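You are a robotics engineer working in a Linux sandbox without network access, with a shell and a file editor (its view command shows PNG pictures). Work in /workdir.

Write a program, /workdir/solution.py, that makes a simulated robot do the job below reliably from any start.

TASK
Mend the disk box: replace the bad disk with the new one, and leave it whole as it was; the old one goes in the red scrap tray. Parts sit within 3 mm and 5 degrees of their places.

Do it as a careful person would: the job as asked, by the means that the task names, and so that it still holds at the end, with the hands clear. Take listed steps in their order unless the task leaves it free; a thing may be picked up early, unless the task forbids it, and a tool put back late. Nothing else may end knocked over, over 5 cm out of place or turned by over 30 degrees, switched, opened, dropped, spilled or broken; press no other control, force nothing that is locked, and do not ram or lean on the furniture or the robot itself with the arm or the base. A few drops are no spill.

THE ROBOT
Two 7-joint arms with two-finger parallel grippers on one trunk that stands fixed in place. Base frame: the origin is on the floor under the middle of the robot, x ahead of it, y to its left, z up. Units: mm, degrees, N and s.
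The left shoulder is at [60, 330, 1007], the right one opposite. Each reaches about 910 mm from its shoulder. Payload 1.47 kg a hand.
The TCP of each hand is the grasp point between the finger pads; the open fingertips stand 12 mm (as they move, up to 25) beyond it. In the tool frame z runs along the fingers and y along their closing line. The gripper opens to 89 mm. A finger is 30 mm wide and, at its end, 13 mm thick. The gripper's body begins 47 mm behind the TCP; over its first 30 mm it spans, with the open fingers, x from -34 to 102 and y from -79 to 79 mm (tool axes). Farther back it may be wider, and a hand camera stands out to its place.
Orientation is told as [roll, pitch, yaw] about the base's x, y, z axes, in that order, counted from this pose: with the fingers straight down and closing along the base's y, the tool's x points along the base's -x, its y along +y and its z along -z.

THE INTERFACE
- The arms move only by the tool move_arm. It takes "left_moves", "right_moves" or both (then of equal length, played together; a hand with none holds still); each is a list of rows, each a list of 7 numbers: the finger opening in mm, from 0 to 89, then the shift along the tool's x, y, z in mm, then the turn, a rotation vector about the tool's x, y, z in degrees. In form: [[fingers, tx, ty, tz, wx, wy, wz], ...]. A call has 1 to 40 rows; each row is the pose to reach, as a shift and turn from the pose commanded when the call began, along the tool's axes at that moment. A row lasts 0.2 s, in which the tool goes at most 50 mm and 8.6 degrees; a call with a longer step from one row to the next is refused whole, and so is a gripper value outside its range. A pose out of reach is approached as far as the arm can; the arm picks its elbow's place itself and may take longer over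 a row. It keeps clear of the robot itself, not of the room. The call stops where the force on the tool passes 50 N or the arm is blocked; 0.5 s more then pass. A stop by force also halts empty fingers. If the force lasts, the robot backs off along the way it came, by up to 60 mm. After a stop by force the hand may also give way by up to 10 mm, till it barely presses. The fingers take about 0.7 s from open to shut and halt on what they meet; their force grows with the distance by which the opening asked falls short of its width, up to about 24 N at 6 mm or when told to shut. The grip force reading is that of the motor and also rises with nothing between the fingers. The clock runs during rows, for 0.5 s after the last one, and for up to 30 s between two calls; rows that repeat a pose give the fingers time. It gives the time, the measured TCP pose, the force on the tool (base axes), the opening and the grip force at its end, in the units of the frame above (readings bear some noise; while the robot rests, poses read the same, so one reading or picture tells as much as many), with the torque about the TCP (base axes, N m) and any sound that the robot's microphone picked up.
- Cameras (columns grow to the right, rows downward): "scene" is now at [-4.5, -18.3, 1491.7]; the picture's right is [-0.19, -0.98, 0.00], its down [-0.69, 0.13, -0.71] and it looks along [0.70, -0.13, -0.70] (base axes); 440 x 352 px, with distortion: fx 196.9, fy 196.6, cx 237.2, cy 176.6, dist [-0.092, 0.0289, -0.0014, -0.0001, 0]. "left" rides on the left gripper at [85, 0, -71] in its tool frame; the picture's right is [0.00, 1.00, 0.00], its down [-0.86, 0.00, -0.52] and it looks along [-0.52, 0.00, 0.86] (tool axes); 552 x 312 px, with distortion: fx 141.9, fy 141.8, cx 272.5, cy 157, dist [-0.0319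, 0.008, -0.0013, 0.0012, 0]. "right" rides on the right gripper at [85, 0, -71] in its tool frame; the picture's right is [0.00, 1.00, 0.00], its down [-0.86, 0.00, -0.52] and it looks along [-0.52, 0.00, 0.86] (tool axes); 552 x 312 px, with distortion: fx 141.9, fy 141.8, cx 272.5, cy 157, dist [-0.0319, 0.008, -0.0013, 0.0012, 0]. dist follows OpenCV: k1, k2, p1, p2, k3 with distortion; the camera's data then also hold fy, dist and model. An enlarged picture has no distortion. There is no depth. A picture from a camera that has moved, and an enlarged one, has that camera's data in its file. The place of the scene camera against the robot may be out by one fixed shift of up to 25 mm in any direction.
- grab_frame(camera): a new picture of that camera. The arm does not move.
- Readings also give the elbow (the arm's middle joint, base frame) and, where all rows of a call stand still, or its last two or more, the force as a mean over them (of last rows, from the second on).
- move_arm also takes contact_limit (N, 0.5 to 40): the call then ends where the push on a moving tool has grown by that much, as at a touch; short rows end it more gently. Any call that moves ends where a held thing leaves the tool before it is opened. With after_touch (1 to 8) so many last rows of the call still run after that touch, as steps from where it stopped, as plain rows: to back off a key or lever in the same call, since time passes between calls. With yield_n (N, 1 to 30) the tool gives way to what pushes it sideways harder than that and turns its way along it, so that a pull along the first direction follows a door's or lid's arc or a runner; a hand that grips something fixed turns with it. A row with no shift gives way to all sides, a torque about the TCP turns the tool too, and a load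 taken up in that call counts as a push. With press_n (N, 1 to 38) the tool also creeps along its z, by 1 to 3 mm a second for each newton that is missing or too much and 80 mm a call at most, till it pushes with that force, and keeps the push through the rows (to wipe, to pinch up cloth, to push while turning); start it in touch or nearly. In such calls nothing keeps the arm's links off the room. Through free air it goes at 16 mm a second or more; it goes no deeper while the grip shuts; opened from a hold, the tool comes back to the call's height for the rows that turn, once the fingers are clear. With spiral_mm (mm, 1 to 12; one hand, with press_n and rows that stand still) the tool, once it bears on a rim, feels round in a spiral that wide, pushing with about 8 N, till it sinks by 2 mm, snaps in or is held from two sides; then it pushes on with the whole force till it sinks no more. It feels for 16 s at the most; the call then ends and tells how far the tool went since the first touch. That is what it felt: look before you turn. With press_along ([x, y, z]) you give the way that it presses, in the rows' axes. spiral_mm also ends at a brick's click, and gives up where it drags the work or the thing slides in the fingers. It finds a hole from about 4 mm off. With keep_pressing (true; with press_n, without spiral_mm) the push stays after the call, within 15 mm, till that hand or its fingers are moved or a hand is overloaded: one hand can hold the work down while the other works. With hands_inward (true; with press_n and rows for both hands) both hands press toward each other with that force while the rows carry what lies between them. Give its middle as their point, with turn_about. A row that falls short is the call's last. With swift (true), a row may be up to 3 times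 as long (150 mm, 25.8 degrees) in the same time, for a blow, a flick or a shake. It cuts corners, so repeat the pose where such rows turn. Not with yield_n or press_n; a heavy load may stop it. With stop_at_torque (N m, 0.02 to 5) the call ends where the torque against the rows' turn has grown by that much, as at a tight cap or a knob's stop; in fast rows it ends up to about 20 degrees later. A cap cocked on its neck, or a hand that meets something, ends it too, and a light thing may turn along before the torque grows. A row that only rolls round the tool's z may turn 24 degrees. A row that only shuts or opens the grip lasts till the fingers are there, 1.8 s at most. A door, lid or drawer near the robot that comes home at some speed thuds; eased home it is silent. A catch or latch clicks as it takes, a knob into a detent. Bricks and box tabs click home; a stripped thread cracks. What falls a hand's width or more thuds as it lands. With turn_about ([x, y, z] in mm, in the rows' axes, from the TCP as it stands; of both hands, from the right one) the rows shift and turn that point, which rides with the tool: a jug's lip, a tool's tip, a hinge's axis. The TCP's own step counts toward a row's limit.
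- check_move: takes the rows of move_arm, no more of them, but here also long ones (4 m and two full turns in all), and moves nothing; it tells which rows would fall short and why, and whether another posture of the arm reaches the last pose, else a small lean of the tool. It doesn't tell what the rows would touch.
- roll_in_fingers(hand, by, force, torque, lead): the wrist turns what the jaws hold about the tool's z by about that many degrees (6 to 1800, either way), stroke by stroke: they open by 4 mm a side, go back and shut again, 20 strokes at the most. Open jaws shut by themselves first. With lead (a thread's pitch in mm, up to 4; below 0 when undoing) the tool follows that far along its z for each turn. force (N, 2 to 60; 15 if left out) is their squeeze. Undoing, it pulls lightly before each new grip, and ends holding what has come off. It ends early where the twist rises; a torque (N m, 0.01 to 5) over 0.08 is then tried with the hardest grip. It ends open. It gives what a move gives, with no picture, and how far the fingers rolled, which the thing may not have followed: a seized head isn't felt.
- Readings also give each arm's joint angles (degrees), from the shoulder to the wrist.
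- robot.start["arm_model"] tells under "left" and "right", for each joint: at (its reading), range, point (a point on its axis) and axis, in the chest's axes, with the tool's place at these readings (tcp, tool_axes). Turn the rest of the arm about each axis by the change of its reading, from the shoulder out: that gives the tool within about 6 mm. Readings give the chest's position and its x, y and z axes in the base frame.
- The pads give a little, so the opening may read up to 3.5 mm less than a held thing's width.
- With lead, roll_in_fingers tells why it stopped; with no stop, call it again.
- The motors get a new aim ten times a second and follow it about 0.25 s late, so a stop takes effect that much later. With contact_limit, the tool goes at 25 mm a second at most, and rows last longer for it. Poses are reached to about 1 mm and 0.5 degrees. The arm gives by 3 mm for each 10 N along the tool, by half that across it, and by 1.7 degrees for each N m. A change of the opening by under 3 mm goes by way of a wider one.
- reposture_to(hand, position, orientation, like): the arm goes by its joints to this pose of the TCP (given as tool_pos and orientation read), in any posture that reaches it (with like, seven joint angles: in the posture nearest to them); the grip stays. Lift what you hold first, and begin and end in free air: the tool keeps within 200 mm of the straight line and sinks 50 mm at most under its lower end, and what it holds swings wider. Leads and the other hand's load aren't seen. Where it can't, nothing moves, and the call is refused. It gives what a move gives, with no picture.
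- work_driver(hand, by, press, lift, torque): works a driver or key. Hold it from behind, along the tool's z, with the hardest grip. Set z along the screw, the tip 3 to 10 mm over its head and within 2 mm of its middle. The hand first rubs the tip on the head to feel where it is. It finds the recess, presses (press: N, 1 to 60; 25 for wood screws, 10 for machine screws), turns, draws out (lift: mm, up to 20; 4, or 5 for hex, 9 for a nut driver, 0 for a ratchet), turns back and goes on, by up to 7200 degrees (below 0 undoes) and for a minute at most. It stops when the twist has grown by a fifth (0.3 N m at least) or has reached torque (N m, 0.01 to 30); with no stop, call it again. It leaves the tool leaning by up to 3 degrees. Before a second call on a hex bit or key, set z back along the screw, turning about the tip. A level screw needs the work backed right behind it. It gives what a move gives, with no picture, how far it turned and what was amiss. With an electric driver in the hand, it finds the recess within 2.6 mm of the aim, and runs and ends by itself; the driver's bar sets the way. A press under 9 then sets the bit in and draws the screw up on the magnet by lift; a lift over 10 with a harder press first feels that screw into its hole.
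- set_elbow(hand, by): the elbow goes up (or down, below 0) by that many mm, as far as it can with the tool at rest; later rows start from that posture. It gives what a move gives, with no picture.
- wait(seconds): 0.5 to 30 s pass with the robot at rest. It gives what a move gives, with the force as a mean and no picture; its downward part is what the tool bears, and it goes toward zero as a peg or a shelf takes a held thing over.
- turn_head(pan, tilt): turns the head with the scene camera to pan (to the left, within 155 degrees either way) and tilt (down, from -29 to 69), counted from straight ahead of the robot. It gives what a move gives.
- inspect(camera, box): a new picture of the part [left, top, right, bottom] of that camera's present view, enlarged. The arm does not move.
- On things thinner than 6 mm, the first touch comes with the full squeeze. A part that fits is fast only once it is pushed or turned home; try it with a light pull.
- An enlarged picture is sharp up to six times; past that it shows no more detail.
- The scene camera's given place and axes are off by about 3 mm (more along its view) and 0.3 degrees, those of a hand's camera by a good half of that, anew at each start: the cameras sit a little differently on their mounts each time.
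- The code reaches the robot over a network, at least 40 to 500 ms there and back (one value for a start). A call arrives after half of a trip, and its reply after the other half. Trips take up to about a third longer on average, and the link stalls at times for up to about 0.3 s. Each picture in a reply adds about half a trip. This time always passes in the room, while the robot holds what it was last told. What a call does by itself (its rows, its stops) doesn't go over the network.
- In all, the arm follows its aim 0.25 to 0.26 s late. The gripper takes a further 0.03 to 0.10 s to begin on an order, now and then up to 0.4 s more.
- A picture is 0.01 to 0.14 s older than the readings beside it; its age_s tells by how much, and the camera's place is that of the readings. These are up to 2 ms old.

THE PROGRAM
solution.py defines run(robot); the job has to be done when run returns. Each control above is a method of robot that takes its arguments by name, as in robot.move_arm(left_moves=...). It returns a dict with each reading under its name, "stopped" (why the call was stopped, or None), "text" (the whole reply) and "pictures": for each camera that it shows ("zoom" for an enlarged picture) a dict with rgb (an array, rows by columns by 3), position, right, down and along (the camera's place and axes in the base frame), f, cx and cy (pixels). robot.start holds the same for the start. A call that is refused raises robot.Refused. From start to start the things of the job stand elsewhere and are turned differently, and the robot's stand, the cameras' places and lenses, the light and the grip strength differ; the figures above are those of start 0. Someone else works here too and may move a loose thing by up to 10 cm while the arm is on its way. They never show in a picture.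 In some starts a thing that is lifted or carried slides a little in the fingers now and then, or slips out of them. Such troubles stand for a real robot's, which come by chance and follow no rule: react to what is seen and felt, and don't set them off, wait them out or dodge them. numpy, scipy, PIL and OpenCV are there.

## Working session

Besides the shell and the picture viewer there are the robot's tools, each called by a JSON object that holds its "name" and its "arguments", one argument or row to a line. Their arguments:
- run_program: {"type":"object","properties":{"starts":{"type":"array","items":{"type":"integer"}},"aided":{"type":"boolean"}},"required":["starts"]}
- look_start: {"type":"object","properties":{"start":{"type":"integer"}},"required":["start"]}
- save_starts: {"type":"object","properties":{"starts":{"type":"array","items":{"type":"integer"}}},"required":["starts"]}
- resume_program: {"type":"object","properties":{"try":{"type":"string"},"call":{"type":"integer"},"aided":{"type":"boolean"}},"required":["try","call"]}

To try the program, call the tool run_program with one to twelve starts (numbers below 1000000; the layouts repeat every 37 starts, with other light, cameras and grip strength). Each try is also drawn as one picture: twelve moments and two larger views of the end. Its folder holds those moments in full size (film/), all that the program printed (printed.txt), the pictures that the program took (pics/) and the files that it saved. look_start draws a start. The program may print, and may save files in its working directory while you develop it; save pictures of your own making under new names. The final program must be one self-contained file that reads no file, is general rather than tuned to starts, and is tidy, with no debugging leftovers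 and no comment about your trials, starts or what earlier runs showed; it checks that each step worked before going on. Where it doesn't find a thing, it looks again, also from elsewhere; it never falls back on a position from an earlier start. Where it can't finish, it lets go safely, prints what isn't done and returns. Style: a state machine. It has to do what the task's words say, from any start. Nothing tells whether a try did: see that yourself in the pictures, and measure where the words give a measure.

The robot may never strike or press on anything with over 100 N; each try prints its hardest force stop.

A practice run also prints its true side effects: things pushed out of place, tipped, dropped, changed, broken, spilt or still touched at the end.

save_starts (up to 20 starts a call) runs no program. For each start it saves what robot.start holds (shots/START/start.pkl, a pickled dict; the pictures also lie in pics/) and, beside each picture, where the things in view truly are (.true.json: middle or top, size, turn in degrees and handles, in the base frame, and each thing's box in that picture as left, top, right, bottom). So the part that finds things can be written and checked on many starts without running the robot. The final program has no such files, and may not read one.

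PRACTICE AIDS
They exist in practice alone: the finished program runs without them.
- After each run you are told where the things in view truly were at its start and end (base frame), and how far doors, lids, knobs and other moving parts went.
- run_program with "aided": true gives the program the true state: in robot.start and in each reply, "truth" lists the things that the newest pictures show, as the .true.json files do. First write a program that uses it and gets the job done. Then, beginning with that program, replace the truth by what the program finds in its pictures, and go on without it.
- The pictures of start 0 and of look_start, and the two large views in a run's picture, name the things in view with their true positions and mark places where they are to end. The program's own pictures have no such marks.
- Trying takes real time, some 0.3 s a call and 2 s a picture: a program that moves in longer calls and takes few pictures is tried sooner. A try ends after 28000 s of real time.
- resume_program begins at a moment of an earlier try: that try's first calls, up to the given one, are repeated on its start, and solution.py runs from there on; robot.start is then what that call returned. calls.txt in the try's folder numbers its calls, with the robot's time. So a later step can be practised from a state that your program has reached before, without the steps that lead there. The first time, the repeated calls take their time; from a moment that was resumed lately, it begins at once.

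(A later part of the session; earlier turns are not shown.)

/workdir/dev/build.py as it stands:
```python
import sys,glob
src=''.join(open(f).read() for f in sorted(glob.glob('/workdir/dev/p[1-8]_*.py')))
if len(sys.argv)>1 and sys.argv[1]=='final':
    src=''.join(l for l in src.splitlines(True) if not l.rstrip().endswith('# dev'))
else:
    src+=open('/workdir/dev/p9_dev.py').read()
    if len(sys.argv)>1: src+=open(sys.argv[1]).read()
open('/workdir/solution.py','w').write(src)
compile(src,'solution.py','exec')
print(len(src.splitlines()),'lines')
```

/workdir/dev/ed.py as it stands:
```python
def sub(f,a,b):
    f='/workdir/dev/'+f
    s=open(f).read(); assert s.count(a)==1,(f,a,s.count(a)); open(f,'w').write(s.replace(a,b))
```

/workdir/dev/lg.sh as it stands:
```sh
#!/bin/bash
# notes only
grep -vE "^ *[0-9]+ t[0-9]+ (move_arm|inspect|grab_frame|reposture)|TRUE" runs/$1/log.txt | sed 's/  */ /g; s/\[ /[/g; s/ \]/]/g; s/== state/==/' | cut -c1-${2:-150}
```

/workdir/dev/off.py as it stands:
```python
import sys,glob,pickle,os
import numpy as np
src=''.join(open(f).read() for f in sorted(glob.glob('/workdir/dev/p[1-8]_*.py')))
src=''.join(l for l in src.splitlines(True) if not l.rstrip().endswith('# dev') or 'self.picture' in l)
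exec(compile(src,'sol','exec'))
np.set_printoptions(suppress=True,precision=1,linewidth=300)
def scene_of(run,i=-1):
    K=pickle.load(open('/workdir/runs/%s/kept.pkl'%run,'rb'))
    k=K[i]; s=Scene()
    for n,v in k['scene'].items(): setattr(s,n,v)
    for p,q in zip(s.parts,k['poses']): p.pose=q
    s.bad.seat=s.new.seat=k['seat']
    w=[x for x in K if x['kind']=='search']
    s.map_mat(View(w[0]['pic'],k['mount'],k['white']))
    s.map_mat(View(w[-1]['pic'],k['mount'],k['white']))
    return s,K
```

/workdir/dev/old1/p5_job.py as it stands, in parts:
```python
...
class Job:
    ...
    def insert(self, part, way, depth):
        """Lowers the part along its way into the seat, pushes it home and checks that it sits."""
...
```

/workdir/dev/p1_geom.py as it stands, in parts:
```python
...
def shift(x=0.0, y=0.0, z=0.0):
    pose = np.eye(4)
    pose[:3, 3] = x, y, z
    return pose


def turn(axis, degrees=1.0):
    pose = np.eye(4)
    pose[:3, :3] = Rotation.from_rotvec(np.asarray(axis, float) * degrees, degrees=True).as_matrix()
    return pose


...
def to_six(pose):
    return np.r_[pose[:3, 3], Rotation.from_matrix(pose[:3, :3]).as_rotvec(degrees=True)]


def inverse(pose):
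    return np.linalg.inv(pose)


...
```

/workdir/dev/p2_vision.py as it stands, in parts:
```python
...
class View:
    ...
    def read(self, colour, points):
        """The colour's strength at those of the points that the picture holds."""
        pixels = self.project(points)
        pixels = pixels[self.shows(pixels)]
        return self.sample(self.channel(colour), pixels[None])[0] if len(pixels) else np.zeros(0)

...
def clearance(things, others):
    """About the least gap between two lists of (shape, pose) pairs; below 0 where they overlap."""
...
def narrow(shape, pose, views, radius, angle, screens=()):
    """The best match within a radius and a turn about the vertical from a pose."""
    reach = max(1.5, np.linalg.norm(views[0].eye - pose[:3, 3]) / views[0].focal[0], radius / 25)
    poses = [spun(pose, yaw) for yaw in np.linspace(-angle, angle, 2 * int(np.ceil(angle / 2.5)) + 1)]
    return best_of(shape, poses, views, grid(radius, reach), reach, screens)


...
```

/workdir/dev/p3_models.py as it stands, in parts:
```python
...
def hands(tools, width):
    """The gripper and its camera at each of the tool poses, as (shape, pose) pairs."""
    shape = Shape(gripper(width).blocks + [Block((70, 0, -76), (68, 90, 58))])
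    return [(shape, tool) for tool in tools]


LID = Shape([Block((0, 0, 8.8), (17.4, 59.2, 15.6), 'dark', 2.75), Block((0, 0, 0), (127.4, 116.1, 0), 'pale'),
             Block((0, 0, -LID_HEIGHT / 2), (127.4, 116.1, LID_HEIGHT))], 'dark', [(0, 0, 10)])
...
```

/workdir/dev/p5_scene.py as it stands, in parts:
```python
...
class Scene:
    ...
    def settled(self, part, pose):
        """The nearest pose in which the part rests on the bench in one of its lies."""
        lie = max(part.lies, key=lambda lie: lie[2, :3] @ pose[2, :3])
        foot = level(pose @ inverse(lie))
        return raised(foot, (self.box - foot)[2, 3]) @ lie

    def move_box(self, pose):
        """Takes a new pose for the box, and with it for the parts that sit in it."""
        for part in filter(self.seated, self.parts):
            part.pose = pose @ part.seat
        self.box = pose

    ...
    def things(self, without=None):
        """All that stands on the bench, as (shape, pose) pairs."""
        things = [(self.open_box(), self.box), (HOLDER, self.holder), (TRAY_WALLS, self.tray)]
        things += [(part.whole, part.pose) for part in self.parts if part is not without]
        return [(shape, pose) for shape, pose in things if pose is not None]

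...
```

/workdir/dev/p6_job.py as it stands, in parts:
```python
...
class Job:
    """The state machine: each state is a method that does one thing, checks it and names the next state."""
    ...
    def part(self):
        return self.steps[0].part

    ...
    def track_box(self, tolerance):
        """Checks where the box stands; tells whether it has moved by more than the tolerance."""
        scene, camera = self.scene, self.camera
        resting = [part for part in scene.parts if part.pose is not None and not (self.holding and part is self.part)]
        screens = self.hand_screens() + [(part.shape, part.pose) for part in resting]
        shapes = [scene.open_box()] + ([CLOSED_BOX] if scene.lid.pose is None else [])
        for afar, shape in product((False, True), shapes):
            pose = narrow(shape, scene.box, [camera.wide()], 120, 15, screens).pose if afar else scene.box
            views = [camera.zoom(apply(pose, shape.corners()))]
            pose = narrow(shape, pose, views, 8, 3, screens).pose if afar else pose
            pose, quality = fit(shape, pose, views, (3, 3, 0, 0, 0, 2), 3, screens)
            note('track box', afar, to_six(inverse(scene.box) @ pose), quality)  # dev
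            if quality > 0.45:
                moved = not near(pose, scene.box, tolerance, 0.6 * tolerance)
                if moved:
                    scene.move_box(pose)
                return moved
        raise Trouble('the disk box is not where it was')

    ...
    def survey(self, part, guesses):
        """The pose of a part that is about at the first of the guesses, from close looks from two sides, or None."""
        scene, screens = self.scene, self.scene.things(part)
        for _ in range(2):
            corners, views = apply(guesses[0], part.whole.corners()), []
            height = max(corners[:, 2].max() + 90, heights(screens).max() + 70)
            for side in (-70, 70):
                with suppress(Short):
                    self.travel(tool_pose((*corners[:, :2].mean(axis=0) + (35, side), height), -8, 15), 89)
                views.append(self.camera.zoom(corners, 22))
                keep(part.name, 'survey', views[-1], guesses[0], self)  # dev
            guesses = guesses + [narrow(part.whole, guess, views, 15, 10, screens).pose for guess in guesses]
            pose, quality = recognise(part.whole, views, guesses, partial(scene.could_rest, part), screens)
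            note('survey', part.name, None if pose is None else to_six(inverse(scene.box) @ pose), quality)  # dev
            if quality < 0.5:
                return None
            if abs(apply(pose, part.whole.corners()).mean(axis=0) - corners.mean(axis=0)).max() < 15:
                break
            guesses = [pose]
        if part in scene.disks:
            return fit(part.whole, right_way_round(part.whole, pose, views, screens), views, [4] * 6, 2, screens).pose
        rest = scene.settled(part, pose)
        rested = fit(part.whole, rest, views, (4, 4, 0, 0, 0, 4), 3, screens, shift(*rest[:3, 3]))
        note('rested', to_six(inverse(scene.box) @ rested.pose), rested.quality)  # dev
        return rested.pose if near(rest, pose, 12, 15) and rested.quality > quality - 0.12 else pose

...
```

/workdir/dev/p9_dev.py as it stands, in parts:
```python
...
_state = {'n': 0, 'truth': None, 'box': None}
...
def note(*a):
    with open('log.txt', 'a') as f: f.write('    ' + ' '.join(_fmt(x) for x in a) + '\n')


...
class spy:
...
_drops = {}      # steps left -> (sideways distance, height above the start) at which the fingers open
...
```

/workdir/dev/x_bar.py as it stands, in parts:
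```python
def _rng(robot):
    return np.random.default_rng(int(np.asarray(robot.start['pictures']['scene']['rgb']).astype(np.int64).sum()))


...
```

```bash
cd /workdir/dev; cat > /tmp/e.py <<'E'
import sys; sys.path.insert(0,'/workdir/dev')
from ed import sub
sub('p6_job.py','''        rest = scene.settled(part, pose)
''','''        if part.taken_from is not None and pose[:3, 1] @ part.taken_from[:3, 1] < 0:
            pose = pose @ turn(Z, 180)
        rest = scene.settled(part, pose)
''')
sub('p6_job.py','''        """The pose of a part that is about at the first of the guesses, from close looks from two sides, or None."""
''','''        """The pose of a part that is about at the first of the guesses, from close looks from two sides, or None.

        Lid and bar look the same from both ends, and are taken to have turned as little as may be.
        """
''')
E
python3 /tmp/e.py; python3 build.py; cd ..; cat runs/03[15]_*/log.txt | grep "track box" | awk '{print $NF}' | sort -n | awk '{a[NR]=$1} END{print NR, a[1],a[2],a[3],a[int(NR/10)],a[int(NR/2)]}'; for k in lid "clamp bar" "bad disk" "new disk"; do cat runs/03[15]_*/log.txt | grep "  hold $k" | awk '{print $(NF-1)}' | sort -n | awk -v k="$k" '{a[NR]=$1} END{print "hold",k,NR, a[1],a[2],a[3],a[int(NR/2)]}'; cat runs/03[15]_*/log.txt | grep "  measure $k" | awk '{print $NF}' | sort -n | awk -v k="$k" '{a[NR]=$1} END{print "measure",k,NR, a[1],a[2],a[3],a[int(NR/2)]}'; done; cat runs/03[15]_*/log.txt | grep -E "^    (tray|red|box) " | awk '$1=="tray"{t[++n]=$NF} END{m=9; for(i in t) if(t[i]<m)m=t[i]; print "tray min",m}'
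```

```text
1594 lines
103 0.51 0.66 0.72 0.75 0.95
hold lid 146 0.86 0.86 0.86 0.90
measure lid 147 0.67 0.72 0.81 0.94
hold clamp bar 153 0.86 0.88 0.91 0.95
measure clamp bar 145 0.90 0.91 0.92 0.96
hold bad disk 50 0.31 0.93 0.93 0.94
measure bad disk 50 0.94 0.94 0.94 0.94
hold new disk 74 0.93 0.93 0.93 0.94
measure new disk 74 0.92 0.92 0.94 0.94
tray min 0.50
```

{"name": "run_program", "arguments": {
  "starts": [86,87,88,89,90,91,92,93,94,95,96,97],
  "aided": true
}}

```text
start 86: the program ran to its end; ended at 392 s after 214 calls; force stops 0; side effects: none; picture: runs/037_start86/film.png
truly, at the start (base frame, mm): new disk middle [725.0, -315.0, 818.0], turned -90.0 degrees; disk box lid middle [675.0, -180.0, 897.0], turned -90.0 degrees; scrap tray top [665.0, -22.0, 744.0], turned -90.0 degrees; green lead middle [625.0, 108.0, 743.0]
truly, at the end (base frame, mm): new disk middle [675.0, -204.0, 826.0], turned -90.0 degrees; disk box lid middle [675.0, -180.0, 897.0], turned -90.0 degrees; bad disk middle [663.0, -22.0, 754.0], turned 7.0 degrees; scrap tray top [665.0, -22.0, 744.0], turned -90.0 degrees; disk box middle [675.0, -180.0, 806.0], turned -90.0 degrees
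Trouble in trying to fit the new disk: the part slipped out of the fingers.
The disk box is mended.

start 87: the program ran to its end; ended at 419 s after 214 calls; force stops 0; side effects: none; picture: runs/037_start87/film.png
truly, at the start (base frame, mm): new disk middle [725.0, -315.0, 818.0], turned -90.0 degrees; disk box lid middle [675.0, -180.0, 897.0], turned -90.0 degrees; scrap tray top [665.0, -22.0, 744.0], turned -90.0 degrees; disk box middle [675.0, -180.0, 806.0], turned -90.0 degrees
truly, at the end (base frame, mm): new disk middle [675.0, -204.0, 826.0], turned -90.0 degrees; disk box lid middle [675.0, -180.0, 897.0], turned -90.0 degrees; bad disk middle [663.0, -21.0, 754.0], turned 9.0 degrees; scrap tray top [666.0, -22.0, 744.0], turned -90.0 degrees; disk box middle [675.0, -180.0, 806.0], turned -90.0 degrees
Trouble in trying to take off the lid: the lid has slid down in the fingers.
The disk box is mended.

start 88: the program ran to its end; ended at 358 s after 192 calls; force stops 0; side effects: none; picture: runs/037_start88/film.png
truly, at the start (base frame, mm): new disk middle [725.0, -315.0, 818.0], turned -90.0 degrees; disk box lid middle [675.0, -180.0, 897.0], turned -90.0 degrees; scrap tray top [665.0, -22.0, 744.0], turned -90.0 degrees; green lead middle [625.0, 108.0, 743.0]; red scrap tray middle [665.0, -22.0, 760.0], turned -90.0 degrees; disk box middle [675.0, -180.0, 806.0], turned -90.0 degrees; yellow lead middle [625.0, 200.0, 743.0]
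truly, at the end (base frame, mm): new disk middle [675.0, -204.0, 826.0], turned -90.0 degrees; disk box lid middle [675.0, -180.0, 897.0], turned -90.0 degrees; bad disk middle [664.0, -20.0, 754.0], turned 5.0 degrees; scrap tray top [665.0, -22.0, 744.0], turned -90.0 degrees; disk box middle [675.0, -180.0, 806.0], turned -90.0 degrees
The disk box is mended.

start 89: the program ran to its end; ended at 397 s after 191 calls; force stops 0; side effects: none; picture: runs/037_start89/film.png
truly, at the start (base frame, mm): new disk middle [725.0, -315.0, 818.0], turned -90.0 degrees; disk box lid middle [675.0, -180.0, 897.0], turned -90.0 degrees; scrap tray top [665.0, -22.0, 744.0], turned -90.0 degrees
truly, at the end (base frame, mm): new disk middle [675.0, -204.0, 826.0], turned -90.0 degrees; disk box lid middle [675.0, -180.0, 897.0], turned -90.0 degrees; bad disk middle [662.0, -20.0, 754.0], turned 4.0 degrees; scrap tray top [665.0, -22.0, 744.0], turned -90.0 degrees; disk box middle [675.0, -180.0, 806.0], turned -90.0 degrees
The disk box is mended.

start 90: the program ran to its end; ended at 407 s after 185 calls; force stops 0; side effects: none; picture: runs/037_start90/film.png
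truly, at the start (base frame, mm): new disk middle [725.0, -315.0, 818.0], turned -90.0 degrees; disk box lid middle [675.0, -180.0, 897.0], turned -90.0 degrees; scrap tray top [665.0, -22.0, 744.0], turned -90.0 degrees; green lead middle [625.0, 108.0, 743.0]; yellow lead middle [625.0, 200.0, 743.0]; red scrap tray middle [665.0, -22.0, 760.0], turned -90.0 degrees
truly, at the end (base frame, mm): new disk middle [675.0, -204.0, 826.0], turned -90.0 degrees; disk box lid middle [675.0, -180.0, 897.0], turned -90.0 degrees; bad disk middle [662.0, -21.0, 754.0], turned 7.0 degrees; scrap tray top [665.0, -22.0, 744.0], turned -90.0 degrees; disk box middle [675.0, -180.0, 806.0], turned -90.0 degrees
The disk box is mended.

start 91: the program ran to its end; ended at 372 s after 193 calls; force stops 0; side effects: none; picture: runs/037_start91/film.png
truly, at the start (base frame, mm): new disk middle [725.0, -315.0, 818.0], turned -90.0 degrees; disk box lid middle [675.0, -180.0, 897.0], turned -90.0 degrees; scrap tray top [665.0, -22.0, 744.0], turned -90.0 degrees; disk box middle [675.0, -180.0, 806.0], turned -90.0 degrees
truly, at the end (base frame, mm): new disk middle [675.0, -204.0, 826.0], turned -90.0 degrees; disk box lid middle [675.0, -180.0, 897.0], turned -90.0 degrees; bad disk middle [662.0, -20.0, 754.0], turned 5.0 degrees; scrap tray top [665.0, -22.0, 744.0], turned -90.0 degrees; disk box middle [675.0, -180.0, 806.0], turned -90.0 degrees
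The disk box is mended.

start 92: the program ran to its end; ended at 470 s after 249 calls; force stops 0; side effects: none; picture: runs/037_start92/film.png
truly, at the start (base frame, mm): new disk middle [775.0, -365.0, 818.0], turned -90.0 degrees; disk box lid middle [725.0, -230.0, 897.0], turned -90.0 degrees; scrap tray top [715.0, -72.0, 744.0], turned -90.0 degrees
truly, at the end (base frame, mm): new disk middle [725.0, -254.0, 826.0], turned -90.0 degrees; disk box lid middle [725.0, -230.0, 897.0], turned -90.0 degrees; bad disk middle [711.0, -71.0, 754.0], turned 1.0 degrees; scrap tray top [715.0, -72.0, 744.0], turned -90.0 degrees; disk box middle [725.0, -230.0, 806.0], turned -90.0 degrees
Trouble in trying to take off the lid: the part slipped out of the fingers.
Trouble in trying to put the bad disk in the scrap tray: the bad disk has slid down in the fingers.
The disk box is mended.

start 93: the program ran to its end; ended at 536 s after 257 calls; force stops 0; side effects: none; picture: runs/037_start93/film.png
truly, at the start (base frame, mm): new disk middle [725.0, -315.0, 818.0], turned -90.0 degrees; disk box lid middle [675.0, -180.0, 897.0], turned -90.0 degrees; scrap tray top [665.0, -22.0, 744.0], turned -90.0 degrees; disk box middle [675.0, -180.0, 806.0], turned -90.0 degrees
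truly, at the end (base frame, mm): new disk middle [675.0, -204.0, 826.0], turned -90.0 degrees; disk box lid middle [675.0, -180.0, 897.0], turned -90.0 degrees; bad disk middle [665.0, -21.0, 754.0], turned 7.0 degrees; scrap tray top [665.0, -22.0, 744.0], turned -90.0 degrees; disk box middle [675.0, -180.0, 806.0], turned -90.0 degrees
Trouble in trying to put the lid back: the part slipped out of the fingers.
Trouble in trying to put the lid back: the lid is not where it was.
Trouble in trying to put the lid back: the part slipped out of the fingers.
The disk box is mended.

start 94: the program ran to its end; ended at 374 s after 182 calls; force stops 0; side effects: none; picture: runs/037_start94/film.png
truly, at the start (base frame, mm): new disk middle [725.0, -365.0, 818.0], turned -90.0 degrees; disk box lid middle [675.0, -230.0, 897.0], turned -90.0 degrees; scrap tray top [665.0, -72.0, 744.0], turned -90.0 degrees
truly, at the end (base frame, mm): new disk middle [675.0, -254.0, 826.0], turned -90.0 degrees; disk box lid middle [675.0, -230.0, 897.0], turned -90.0 degrees; bad disk middle [663.0, -70.0, 754.0], turned 4.0 degrees; scrap tray top [665.0, -72.0, 744.0], turned -90.0 degrees; disk box middle [675.0, -230.0, 806.0], turned -90.0 degrees
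The disk box is mended.

start 95: the program ran to its end; ended at 361 s after 189 calls; force stops 0; side effects: none; picture: runs/037_start95/film.png
truly, at the start (base frame, mm): new disk middle [725.0, -315.0, 818.0], turned -90.0 degrees; disk box lid middle [675.0, -180.0, 897.0], turned -90.0 degrees; scrap tray top [665.0, -22.0, 744.0], turned -90.0 degrees; disk box middle [675.0, -180.0, 806.0], turned -90.0 degrees
truly, at the end (base frame, mm): new disk middle [675.0, -204.0, 826.0], turned -90.0 degrees; disk box lid middle [675.0, -180.0, 897.0], turned -90.0 degrees; bad disk middle [662.0, -22.0, 754.0], turned 10.0 degrees; scrap tray top [665.0, -22.0, 744.0], turned -90.0 degrees; disk box middle [675.0, -180.0, 806.0], turned -90.0 degrees
The disk box is mended.

start 96: the program ran to its end; ended at 385 s after 197 calls; force stops 0; side effects: none; picture: runs/037_start96/film.png
truly, at the start (base frame, mm): new disk middle [775.0, -365.0, 818.0], turned -90.0 degrees; disk box lid middle [725.0, -230.0, 897.0], turned -90.0 degrees; scrap tray top [715.0, -72.0, 744.0], turned -90.0 degrees; disk box middle [725.0, -230.0, 806.0], turned -90.0 degrees
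truly, at the end (base frame, mm): new disk middle [725.0, -254.0, 826.0], turned -90.0 degrees; disk box lid middle [725.0, -230.0, 897.0], turned -90.0 degrees; bad disk middle [712.0, -72.0, 754.0], turned 8.0 degrees; scrap tray top [715.0, -72.0, 744.0], turned -90.0 degrees; disk box middle [725.0, -230.0, 806.0], turned -90.0 degrees
The disk box is mended.

start 97: the program ran to its end; ended at 573 s after 273 calls; force stops 0; side effects: none; picture: runs/037_start97/film.png
truly, at the start (base frame, mm): new disk middle [725.0, -315.0, 818.0], turned -90.0 degrees; disk box lid middle [675.0, -180.0, 897.0], turned -90.0 degrees; scrap tray top [665.0, -22.0, 744.0], turned -90.0 degrees
truly, at the end (base frame, mm): new disk middle [675.0, -205.0, 826.0], turned -90.0 degrees; disk box lid middle [675.0, -181.0, 897.0], turned -91.0 degrees; bad disk middle [663.0, -20.0, 754.0], turned 4.0 degrees; scrap tray top [665.0, -22.0, 744.0], turned -90.0 degrees; disk box middle [675.0, -181.0, 806.0], turned -90.0 degrees
Trouble in trying to put the bad disk in the scrap tray: the bad disk has slid down in the fingers.
Trouble in trying to fit the new disk: the part slipped out of the fingers.
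Trouble in trying to put the lid back: the part slipped out of the fingers.
The disk box is mended.
```

```bash
cd /workdir/dev; cat x_fault.py; echo ------; head -40 x_push.py; cd ..; grep -B3 "track box.* 0\.[56][0-9]$" runs/03[157]_*/log.txt | grep -E "track box|state" | cut -c1-120
```

```text
class FaultJob(Job):
    fake = None

    def plan(self):
        scene = self.scene
        if self.fake == len(self.steps) and self.part.pose is not None and not self.steps[0].done(self.part):
            self.fake = None
            a = self.rng.uniform(0, 6.28)
            scene.move_box(shift(55 * np.cos(a), 55 * np.sin(a) * 0.5) @ spun(scene.box, self.rng.uniform(-3, 3)))
            note('TROUBLE-FAKE box shifted', to_six(scene.box))
        state = Job.plan(self)
        if state == 'grasp' and len(self.steps) == 2 and self.crowd:
            self.crowd = False
            scene.bar.grasps = scene.bar.grasps[1:][::int(self.rng.choice([1, -1]))]
            return 'plan_rescue'
        return state


def run(robot):
    robot = spy(robot)
    job = _state['job'] = FaultJob(robot)
    rng = job.rng = _rng(robot)
    for left, (low, high), p in ((6, (15, 58), .5), (5, (10, 45), .35), (4, (20, 135), .5), (2, (20, 70), .25), (3, (20, 135), .3), (1, (20, 170), .45)):
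        if rng.random() < p:
            _drops[left] = (0, rng.uniform(low, high))
    job.crowd = rng.random() < 0.4
    if rng.random() < 0.3:
        job.fake = int(rng.integers(1, 7))
    if rng.random() < 0.3:
        inner = robot._r

        class Deaf:
            start, Refused = inner.start, inner.Refused

            def __getattr__(s, name):
                def call(**kw):
                    r = getattr(inner, name)(**kw)
                    r['text'] = r['text'].replace('snap', 'SNAPUNHEARD')
                    return r
                return call
        robot._r = Deaf()
    job.run()
------

def run(robot):
    robot = spy(robot)
    arm = Arm(robot); arm.opening = 0.0
    a = arm.aim
    arm.follow([shift(z=-k) @ a for k in range(1, 11)])
    for k in np.arange(12, 26, 1.5):
        arm.follow([shift(z=-k) @ a] * 4)
    arm.follow([shift(z=-12) @ a] * 4)
    for k in np.arange(-10, -2, 1.0):
        arm.follow([shift(z=k) @ a] * 4)
runs/035_start49/log.txt:    track box False [-0.3 -0.1  0.   0.   0.   0. ] 0.51
runs/035_start50/log.txt-    == state fit clamp bar
runs/035_start50/log.txt:    track box False [-0.5 -0.2  0.   0.   0.  -0. ] 0.66
runs/037_start87/log.txt:    track box False [-0.6 -0.4  0.   0.   0.  -0. ] 0.51
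runs/037_start92/log.txt:    track box False [-0.1 -0.4  0.   0.   0.   0. ] 0.50
```

```bash
cd /workdir; for r in 035_start49 037_start87 037_start92; do grep -B7 -A3 "track box.* 0\.5[0-9]$" runs/$r/log.txt | cut -c1-130 | grep -vE "inspect|grab"; echo; done | head -40
```

```text
 37 t80 move_arm n7  [674.7, -179.8, 1059.5] [0.2, -0.1, -89.9] F[0.2, 0.7, -0.6] w50.1 j[11, 37, 3, 49, -2, 93, -75] 
    == state unwind lid
    == state plan lid
    == state locate lid
 38 t84 move_arm n21  [534.3, -221.0, 1149.9] [0.2, -15.0, 0.1] F[-0.5, 0.5, -0.5] w88.6 j[5, -9, 8, 101, -2, 73, -166] 
    track box False [-0.3 -0.1  0.   0.   0.   0. ] 0.51
 41 t86 move_arm n3  [534.4, -221.1, 1149.9] [0.2, -15.0, 0.0] F[-0.1, -0.8, 0.4] w88.6 j[5, -9, 8, 101, -2, 73, -166] 

 36 t80 move_arm n7  [674.6, -181.6, 1060.1] [0.0, 0.0, -90.4] F[0.0, -0.1, 0.8] w50.4 j[11, 37, 4, 49, -2, 93, -75] 
    == state unwind lid
    == state plan lid
    == state locate lid
 37 t85 move_arm n21  [535.7, -221.0, 1149.6] [0.3, -15.2, -0.2] F[1.2, 0.4, -0.1] w88.8 j[4, -9, 8, 101, -2, 73, -166] 
    track box False [-0.6 -0.4  0.   0.   0.  -0. ] 0.51
 40 t87 move_arm n3  [534.7, -220.9, 1151.0] [0.3, -15.2, -0.2] F[-0.7, -0.1, 0.0] w88.8 j[4, -9, 8, 101, -2, 73, -165] 

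 31 t72 move_arm n3  [713.2, -230.7, 1059.7] [5.2, 0.2, -90.0] F[0.4, -0.1, 0.2] w49.8 j[1, 39, 15, 47, -10, 88, -77] 
    == state unwind lid
    == state plan lid
    == state locate lid
 32 t76 move_arm n21  [584.8, -270.0, 1149.3] [0.2, -15.1, -0.2] F[0.2, -0.1, 0.2] w88.4 j[-16, -1, 23, 93, -1, 73, -172] 
    track box False [-0.1 -0.4  0.   0.   0.   0. ] 0.50
 35 t78 move_arm n3  [585.0, -270.0, 1150.1] [0.2, -15.1, -0.2] F[0.3, -0.6, 0.1] w88.4 j[-16, -1, 23, 92, -1, 73, -172] 
```

```bash
cd /workdir/dev; cat > /tmp/e.py <<'E'
import sys; sys.path.insert(0,'/workdir/dev')
from ed import sub
sub('p6_job.py','''            pose = narrow(shape, pose, views, 8, 3, screens).pose if afar else pose
            pose, quality = fit(shape, pose, views, (3, 3, 0, 0, 0, 2), 3, screens)
            note('track box', afar, to_six(inverse(scene.box) @ pose), quality)  # dev
''','''            poses = [narrow(shape, pose, views, radius, 3, screens).pose for radius in (8, 60)]
            here, there = (fit(shape, pose, views, (3, 3, 0, 0, 0, 2), 3, screens) for pose in poses)
            pose, quality = there if there.quality > here.quality + 0.2 else here
            note('track box', afar, to_six(inverse(scene.box) @ there.pose), there.quality, to_six(inverse(scene.box) @ here.pose), here.quality)  # dev
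''')
E
python3 /tmp/e.py; cat > x_box.py <<'E'


class FaultJob(Job):
    """Believes the box to be elsewhere, along one of its axes, as if it had been moved."""
    fake = None

    def fit(self):
        scene = self.scene
        if self.fake == len(self.steps):
            self.fake = None
            way = self.rng.uniform(12, 45) * self.rng.choice([-1, 1]) * (X, Y)[self.rng.integers(2)]
            scene.move_box(shift(*way) @ scene.box)
            note('TROUBLE-FAKE box shifted', way)
        return Job.fit(self)


def run(robot):
    robot = spy(robot)
    job = _state['job'] = FaultJob(robot)
    rng = job.rng = _rng(robot)
    job.fake = int(rng.integers(1, 4))
    for left, (low, high), p in ((6, (15, 58), .7), (1, (20, 170), .3)):
        if rng.random() < p:
            _drops[left] = (0, rng.uniform(low, high))
    job.run()
E
python3 build.py x_box.py
```

```text
1620 lines
```

{"name": "run_program", "arguments": {
  "starts": [123,124,129,131,133,158,518,519],
  "aided": true
}}

```text
start 123: the program ran to its end; ended at 480 s after 251 calls; force stops 0; side effects: none; picture: runs/038_start123/film.png
truly, at the start (base frame, mm): new disk middle [725.0, -315.0, 818.0], turned -90.0 degrees; disk box lid middle [675.0, -180.0, 897.0], turned -90.0 degrees; scrap tray top [665.0, -22.0, 744.0], turned -90.0 degrees; green lead middle [625.0, 108.0, 743.0]; red scrap tray middle [665.0, -22.0, 760.0], turned -90.0 degrees; yellow lead middle [625.0, 200.0, 743.0]
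truly, at the end (base frame, mm): good disk middle [675.0, -156.0, 826.0], turned -90.0 degrees; new disk middle [675.0, -204.0, 826.0], turned -90.0 degrees; orange clamp bar middle [675.0, -180.0, 889.0], turned -90.0 degrees; disk box lid middle [575.0, -296.0, 778.0], turned -129.0 degrees; bad disk middle [664.0, -20.0, 754.0], turned 5.0 degrees; scrap tray top [665.0, -22.0, 744.0], turned -90.0 degrees; disk box middle [675.0, -180.0, 806.0], turned -90.0 degrees
Trouble in trying to take off the lid: the part slipped out of the fingers.
Trouble in trying to put the lid back: the part slipped out of the fingers.
Trouble in trying to put the lid back: the lid lies where the fingers cannot take it.
Trouble in trying to put the lid back: the lid lies where the fingers cannot take it.
Trouble in trying to put the lid back: the lid lies where the fingers cannot take it.
Not done: put the lid back.

start 124: the program ran to its end; ended at 501 s after 249 calls; force stops 0; side effects: none; picture: runs/038_start124/film.png
truly, at the start (base frame, mm): new disk middle [725.0, -315.0, 818.0], turned -90.0 degrees; disk box lid middle [675.0, -180.0, 897.0], turned -90.0 degrees; scrap tray top [665.0, -22.0, 744.0], turned -90.0 degrees; green lead middle [625.0, 108.0, 743.0]; yellow lead middle [625.0, 200.0, 743.0]
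truly, at the end (base frame, mm): new disk middle [675.0, -204.0, 826.0], turned -90.0 degrees; disk box lid middle [675.0, -180.0, 897.0], turned -90.0 degrees; bad disk middle [662.0, -20.0, 754.0], turned 9.0 degrees; scrap tray top [665.0, -22.0, 744.0], turned -90.0 degrees; disk box middle [675.0, -180.0, 806.0], turned -90.0 degrees
Trouble in trying to put the lid back: the lid is not where it was.
Trouble in trying to put the lid back: the part slipped out of the fingers.
The disk box is mended.

start 129: the program ran to its end; ended at 408 s after 191 calls; force stops 0; side effects: none; picture: runs/038_start129/film.png
truly, at the start (base frame, mm): new disk middle [775.0, -365.0, 818.0], turned -90.0 degrees; disk box lid middle [725.0, -230.0, 897.0], turned -90.0 degrees; scrap tray top [715.0, -72.0, 744.0], turned -90.0 degrees; green lead middle [675.0, 58.0, 743.0]; yellow lead middle [675.0, 150.0, 743.0]
truly, at the end (base frame, mm): new disk middle [725.0, -254.0, 826.0], turned -90.0 degrees; disk box lid middle [725.0, -230.0, 897.0], turned -90.0 degrees; bad disk middle [712.0, -72.0, 754.0], turned 9.0 degrees; scrap tray top [715.0, -72.0, 744.0], turned -90.0 degrees; disk box middle [725.0, -230.0, 806.0], turned -90.0 degrees
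The disk box is mended.

start 131: the program ran to its end; ended at 388 s after 185 calls; force stops 0; side effects: none; picture: runs/038_start131/film.png
truly, at the start (base frame, mm): new disk middle [725.0, -365.0, 818.0], turned -90.0 degrees; disk box lid middle [675.0, -230.0, 897.0], turned -90.0 degrees; scrap tray top [665.0, -72.0, 744.0], turned -90.0 degrees; green lead middle [625.0, 58.0, 743.0]; red scrap tray middle [665.0, -72.0, 760.0], turned -90.0 degrees; yellow lead middle [625.0, 150.0, 743.0]; disk box middle [675.0, -230.0, 806.0], turned -90.0 degrees
truly, at the end (base frame, mm): new disk middle [675.0, -254.0, 826.0], turned -90.0 degrees; disk box lid middle [675.0, -230.0, 897.0], turned -90.0 degrees; bad disk middle [662.0, -70.0, 754.0], turned 5.0 degrees; scrap tray top [665.0, -72.0, 744.0], turned -90.0 degrees; disk box middle [675.0, -230.0, 806.0], turned -90.0 degrees
The disk box is mended.

start 133: the program ran to its end; ended at 257 s after 108 calls; force stops 0; side effects: none; picture: runs/038_start133/film.png
truly, at the start (base frame, mm): new disk middle [775.0, -365.0, 818.0], turned -90.0 degrees; disk box lid middle [725.0, -230.0, 897.0], turned -90.0 degrees; scrap tray top [715.0, -72.0, 744.0], turned -90.0 degrees
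truly, at the end (base frame, mm): new disk middle [775.0, -365.0, 818.0], turned -90.0 degrees; disk box lid middle [734.0, -230.0, 900.0], turned -90.0 degrees; scrap tray top [715.0, -72.0, 744.0], turned -90.0 degrees; disk box middle [725.0, -230.0, 806.0], turned -90.0 degrees
Trouble in trying to take off the lid: the part slipped out of the fingers.
Trouble in trying to take off the lid: the arm fell short of its aim.
Trouble in trying to take off the lid: the arm fell short of its aim.
Trouble in trying to take off the lid: the arm fell short of its aim.
Trouble in trying to take off the lid: the arm fell short of its aim.
Trouble in trying to take off the lid: the arm fell short of its aim.
Trouble in trying to take off the lid: the arm fell short of its aim.
Trouble in trying to take off the lid: the arm fell short of its aim.
Trouble in trying to take off the lid: the arm fell short of its aim.
Not done: take off the lid, take off the clamp bar, put the bad disk in the scrap tray, fit the new disk, put the clamp bar back, put the lid back.

start 158: the program ran to its end; ended at 401 s after 198 calls; force stops 0; side effects: none; picture: runs/038_start158/film.png
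truly, at the start (base frame, mm): new disk middle [725.0, -415.0, 818.0], turned -90.0 degrees; disk box lid middle [675.0, -280.0, 897.0], turned -90.0 degrees; scrap tray top [665.0, -122.0, 744.0], turned -90.0 degrees; disk box middle [675.0, -280.0, 806.0], turned -90.0 degrees
truly, at the end (base frame, mm): new disk middle [675.0, -304.0, 826.0], turned -90.0 degrees; disk box lid middle [675.0, -280.0, 897.0], turned -91.0 degrees; bad disk middle [662.0, -119.0, 754.0], turned 4.0 degrees; scrap tray top [665.0, -122.0, 744.0], turned -90.0 degrees; disk box middle [675.0, -280.0, 806.0], turned -90.0 degrees
The disk box is mended.

start 518: the program ran to its end; ended at 467 s after 242 calls; force stops 0; side effects: none; picture: runs/038_start518/film.png
truly, at the start (base frame, mm): new disk middle [725.0, -315.0, 818.0], turned -90.0 degrees; disk box lid middle [675.0, -180.0, 897.0], turned -90.0 degrees; scrap tray top [665.0, -22.0, 744.0], turned -90.0 degrees; green lead middle [625.0, 108.0, 743.0]; red scrap tray middle [665.0, -22.0, 760.0], turned -90.0 degrees; disk box middle [675.0, -180.0, 806.0], turned -90.0 degrees; yellow lead middle [625.0, 200.0, 743.0]
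truly, at the end (base frame, mm): new disk middle [675.0, -204.0, 826.0], turned -90.0 degrees; disk box lid middle [675.0, -180.0, 897.0], turned -91.0 degrees; bad disk middle [666.0, -21.0, 754.0], turned 6.0 degrees; scrap tray top [665.0, -22.0, 744.0], turned -90.0 degrees; disk box middle [675.0, -180.0, 806.0], turned -90.0 degrees
Trouble in trying to take off the lid: the part slipped out of the fingers.
Trouble in trying to put the lid back: the part slipped out of the fingers.
The disk box is mended.

start 519: the program ran to its end; ended at 470 s after 239 calls; force stops 0; side effects: none; picture: runs/038_start519/film.png
truly, at the start (base frame, mm): new disk middle [775.0, -365.0, 818.0], turned -90.0 degrees; disk box lid middle [725.0, -230.0, 897.0], turned -90.0 degrees; scrap tray top [715.0, -72.0, 744.0], turned -90.0 degrees
truly, at the end (base frame, mm): new disk middle [725.0, -254.0, 826.0], turned -90.0 degrees; disk box lid middle [725.0, -230.0, 897.0], turned -90.0 degrees; bad disk middle [711.0, -70.0, 754.0], turned 6.0 degrees; scrap tray top [715.0, -72.0, 744.0], turned -90.0 degrees; disk box middle [725.0, -230.0, 806.0], turned -90.0 degrees
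Trouble in trying to take off the lid: the part slipped out of the fingers.
Trouble in trying to put the lid back: the part slipped out of the fingers.
The disk box is mended.
```

```bash
cd /workdir; grep -h -A1 "FAKE" runs/038_*/log.txt | grep -v inspect | cut -c1-100 | head -8; grep -h "track box" runs/038_start{129,131,158}/log.txt | sed 's/  */ /g' | cut -c1-120 | head -9; echo; awk '/FORCED DROP/{f=1} f' runs/038_start133/log.txt | grep -vE "inspect|grab_frame" | sed 's/  */ /g' | cut -c1-210 | sed -n 1,42p
```

```text
    TROUBLE-FAKE box shifted [40.6  0.   0. ]
--
    TROUBLE-FAKE box shifted [34.1  0.   0. ]
--
    TROUBLE-FAKE box shifted [ -0.  -26.7  -0. ]
--
    TROUBLE-FAKE box shifted [-24.7  -0.   -0. ]
--
 track box False [ 0.2 -0.2 0. 0. 0. -0. ] 0.96 [ 0.2 -0.2 0. 0. 0. -0. ] 0.96
 track box False [-0.1 -0.5 0. 0. 0. -0.2] 0.97 [-0.1 -0.5 0. 0. 0. -0.2] 0.97
 track box False [ 0.4 0.4 0. 0. 0. -0.2] 0.96 [ 0.4 0.4 0. 0. 0. -0.2] 0.96
 track box False [ 0.6 25.9 0. 0. 0. -0.4] 0.83 [ 0.4 9.3 0. 0. 0. -0.4] 0.44
 track box False [ 0.4 -0.1 0. 0. 0. 0. ] 0.95 [ 0.4 -0.1 0. 0. 0. 0. ] 0.95
 track box False [25. -0.1 0. 0. 0. -0.1] 0.97 [ 6.8 -0.1 0. 0. 0. -0. ] 0.48
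 track box False [ 0.1 -0. 0. 0. 0. -0. ] 0.98 [ 0.1 -0. 0. 0. 0. -0. ] 0.98
 track box False [ 0.8 -1.6 0. 0. 0. -0.7] 0.79 [ 0.8 -1.6 0. 0. 0. -0.7] 0.79
 track box False [ 0.1 0.1 0. 0. 0. -0. ] 0.96 [ 0.1 0.1 0. 0. 0. -0. ] 0.96

 FORCED DROP lid [-3.6 -0.1 55.1]
 28 t73 move_arm n7 [718.2, -230.8, 1006.1] [4.9, -0.1, -89.8] F[-0.5, -0.4, -0.9] w0.2 j[0, 38, 14, 59, -9, 79, -77] 
 TRUE disk box lid [734.0, -230.0, 900.0] yaw -90.0 tilt 3
 TROUBLE the part slipped out of the fingers
 29 t75 move_arm n3 [718.2, -230.8, 1006.1] [4.9, -0.1, -89.8] F[0.6, 0.8, 0.4] w50.4 j[0, 38, 14, 59, -9, 79, -77] 
 30 t78 move_arm n7 [713.0, -230.3, 1050.0] [4.9, -0.1, -89.8] F[0.2, -0.2, -0.3] w50.4 j[2, 39, 14, 50, -9, 87, -77] 
 31 t79 move_arm n3 [713.0, -230.4, 1061.4] [5.0, -0.1, -89.8] F[-0.1, -0.1, 0.8] w50.4 j[2, 40, 13, 45, -10, 89, -77] 
 == state unwind lid
 == state plan lid
 == state locate lid
 32 t84 move_arm n21 [585.0, -270.4, 1150.5] [0.1, -14.9, -0.1] F[1.3, 0.4, 0.6] w88.8 j[-15, -1, 22, 92, -1, 73, -172] 
 track box False [-0.1 0. 0. 0. 0. 0.1] 0.68 [-0.1 0. 0. 0. 0. 0.1] 0.68
 35 t87 move_arm n3 [585.1, -270.4, 1150.4] [0.1, -14.9, 0.4] F[-0.4, 0.7, 0.4] w88.8 j[-15, -1, 22, 92, -1, 73, -173] 
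 search lid (([ 10.4 0.7 177.6 0. 0. 0. ], 0.48))
 38 t93 move_arm n11 [770.6, -299.5, 1026.3] [0.1, -14.9, -8.0] F[-0.5, -0.1, 0.3] w88.8 j[-6, 40, 18, 55, -15, 71, -162] 
 40 t96 move_arm n7 [769.4, -159.8, 1023.1] [0.1, -14.9, -8.0] F[-0.4, 0.0, 1.2] w88.8 j[8, 49, 16, 39, -19, 78, -151] 
 survey lid [ 10.3 -0.4 180.5 0.1 2.8 -0.1] 0.78
 rested [ 7.1 -2.1 59. 0. 0. 0.1] 0.90
 == state plan lid
 42 t101 move_arm n11 [585.5, -271.3, 1150.8] [0.0, -14.9, 0.0] F[0.5, -0.6, -0.1] w88.8 j[-12, -1, 19, 92, -1, 73, -172] 
 room 14.05 goal [-105. -150. 59. 0. 0. 0.]
 == state grasp lid
 44 t107 move_arm n21 [715.1, -233.4, 991.2] [-2.8, -0.1, -89.9] F[-0.1, 0.0, -0.6] w50.1 j[3, 50, 11, 38, -8, 94, -79] 
 measure lid [ 10. 0.3 180.2 -0. 2.7 -0.2] 0.97 [ 9.8 0.3 180.5 0. 0. 0.5] 0.62
 46 t110 move_arm n4 [724.5, -231.8, 988.8] [-2.4, 0.0, -89.9] F[-0.2, -0.3, 0.9] w50.1 j[6, 58, 9, 24, -7, 100, -79] right hand out of reach, approached as far as the arm can: row 3 (row 3: the arm is stretche
 TROUBLE the arm fell short of its aim
 47 t111 move_arm n3 [724.3, -231.4, 988.5] [-2.5, 0.0, -89.9] F[0.8, 0.3, -0.4] w50.1 j[6, 58, 9, 24, -7, 100, -79] 
 48 t114 move_arm n8 [698.0, -235.3, 1033.9] [-2.4, 0.1, -89.9] F[0.3, 0.5, 0.0] w50.1 j[6, 45, 4, 39, -2, 97, -80] 
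 49 t115 move_arm n5 [685.1, -237.1, 1060.8] [-2.4, 0.1, -89.9] F[0.6, 0.2, 0.3] w50.1 j[6, 42, 4, 39, -2, 100, -80] 
 == state unwind lid
 == state plan lid
 50 t120 move_arm n21 [585.2, -271.9, 1150.9] [0.1, -15.0, 0.2] F[-0.4, 0.2, -0.6] w88.8 j[-4, -1, 11, 92, -1, 73, -173] 
 room 13.63 goal [-105. -150. 59. 0. 0. 0.]
 == state grasp lid
 52 t126 move_arm n21 [713.4, -232.5, 990.9] [-3.1, -0.2, -90.1] F[-0.9, 0.3, -0.5] w50.2 j[6, 49, 4, 39, -3, 94, -80] 
 measure lid [ 10. 0.4 180.3 -0.1 2.7 -0.2] 0.97 [ 9.1 0.4 180.2 0. 0. 0.4] 0.56
 54 t129 move_arm n4 [723.9, -230.6, 985.7] [-2.8, -0.1, -90.1] F[0.1, -0.2, -0.7] w50.2 j[7, 58, 3, 23, -3, 100, -80] right hand out of reach, approached as far as the arm can: row 3 (row 3: the arm is stretch
 TROUBLE the arm fell short of its aim
 55 t130 move_arm n3 [723.7, -230.8, 985.6] [-2.8, -0.1, -90.1] F[0.3, 0.4, 0.9] w50.2 j[7, 58, 3, 23, -3, 100, -80] 
 56 t133 move_arm n8 [698.5, -235.9, 1031.4] [-2.8, -0.1, -90.1] F[0.0, -0.3, 0.2] w50.2 j[6, 46, 3, 38, -2, 98, -80] 
 57 t135 move_arm n5 [682.2, -238.1, 1061.5] [-2.8, -0.1, -90.1] F[-0.4, -0.4, -1.2] w50.2 j[6, 42, 3, 39, -2, 100, -80] 
 == state unwind lid
```

```bash
cd /workdir; dev/lg.sh 038_start123 150 | tail -22; cat > /tmp/d.py <<'E'
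exec(open('/workdir/dev/off.py').read())
s,K=scene_of('038_start123'); part=s.lid
part.pose=s.box@shift(-100,-116,59)@turn(Z,-39)
tool=part.pose@part.usual.tool
for sh,p in s.things(part)+s.furniture: print(round(clearance(hands([tool],50),[(sh,p)]),1),end=' ')
print(clearance([(LID,part.pose)],s.things(part)))
E
python3 /tmp/d.py
```

```text
 == unwind lid
 == plan lid
 == locate lid
 track box False [-0.5 -0. 0. 0. 0. 0.1] 0.94 [-0.5 -0. 0. 0. 0. 0.1] 0.94
 search lid (([-99.8 -114.4 59. 0. 0. -39.], 0.61))
 survey lid [-99.4 -115.3 58.9 0.2 0. -38.9] 0.99
 rested [-99.4 -115.2 59. 0. 0. -39.] 0.99
 == plan lid
 room -9.35 goal [-0. 0. 177.6 0. 0. -0.]
 == plan_rescue lid
 TROUBLE the lid lies where the fingers cannot take it
 == unwind lid
 == plan lid
 == locate lid
 track box False [-0.6 0.2 0. 0. 0. 0.1] 0.93 [-0.6 0.2 0. 0. 0. 0.1] 0.93
 search lid (([-102.1 -113.7 64. 0. 0. -39.], 0.61))
 survey lid [-99.4 -115.4 58.5 0.1 -0.1 -38.9] 0.99
 rested [-99.4 -115.4 59. 0. 0. -39.] 0.99
 == plan lid
 room -9.20 goal [-0. 0. 177.6 0. 0. -0.]
 == plan_rescue lid
 TROUBLE the lid lies where the fingers cannot take it
6.8 54.7 98.1 1.8 116.9 -8.4 64.1 168.7 3.5513058386871705
```

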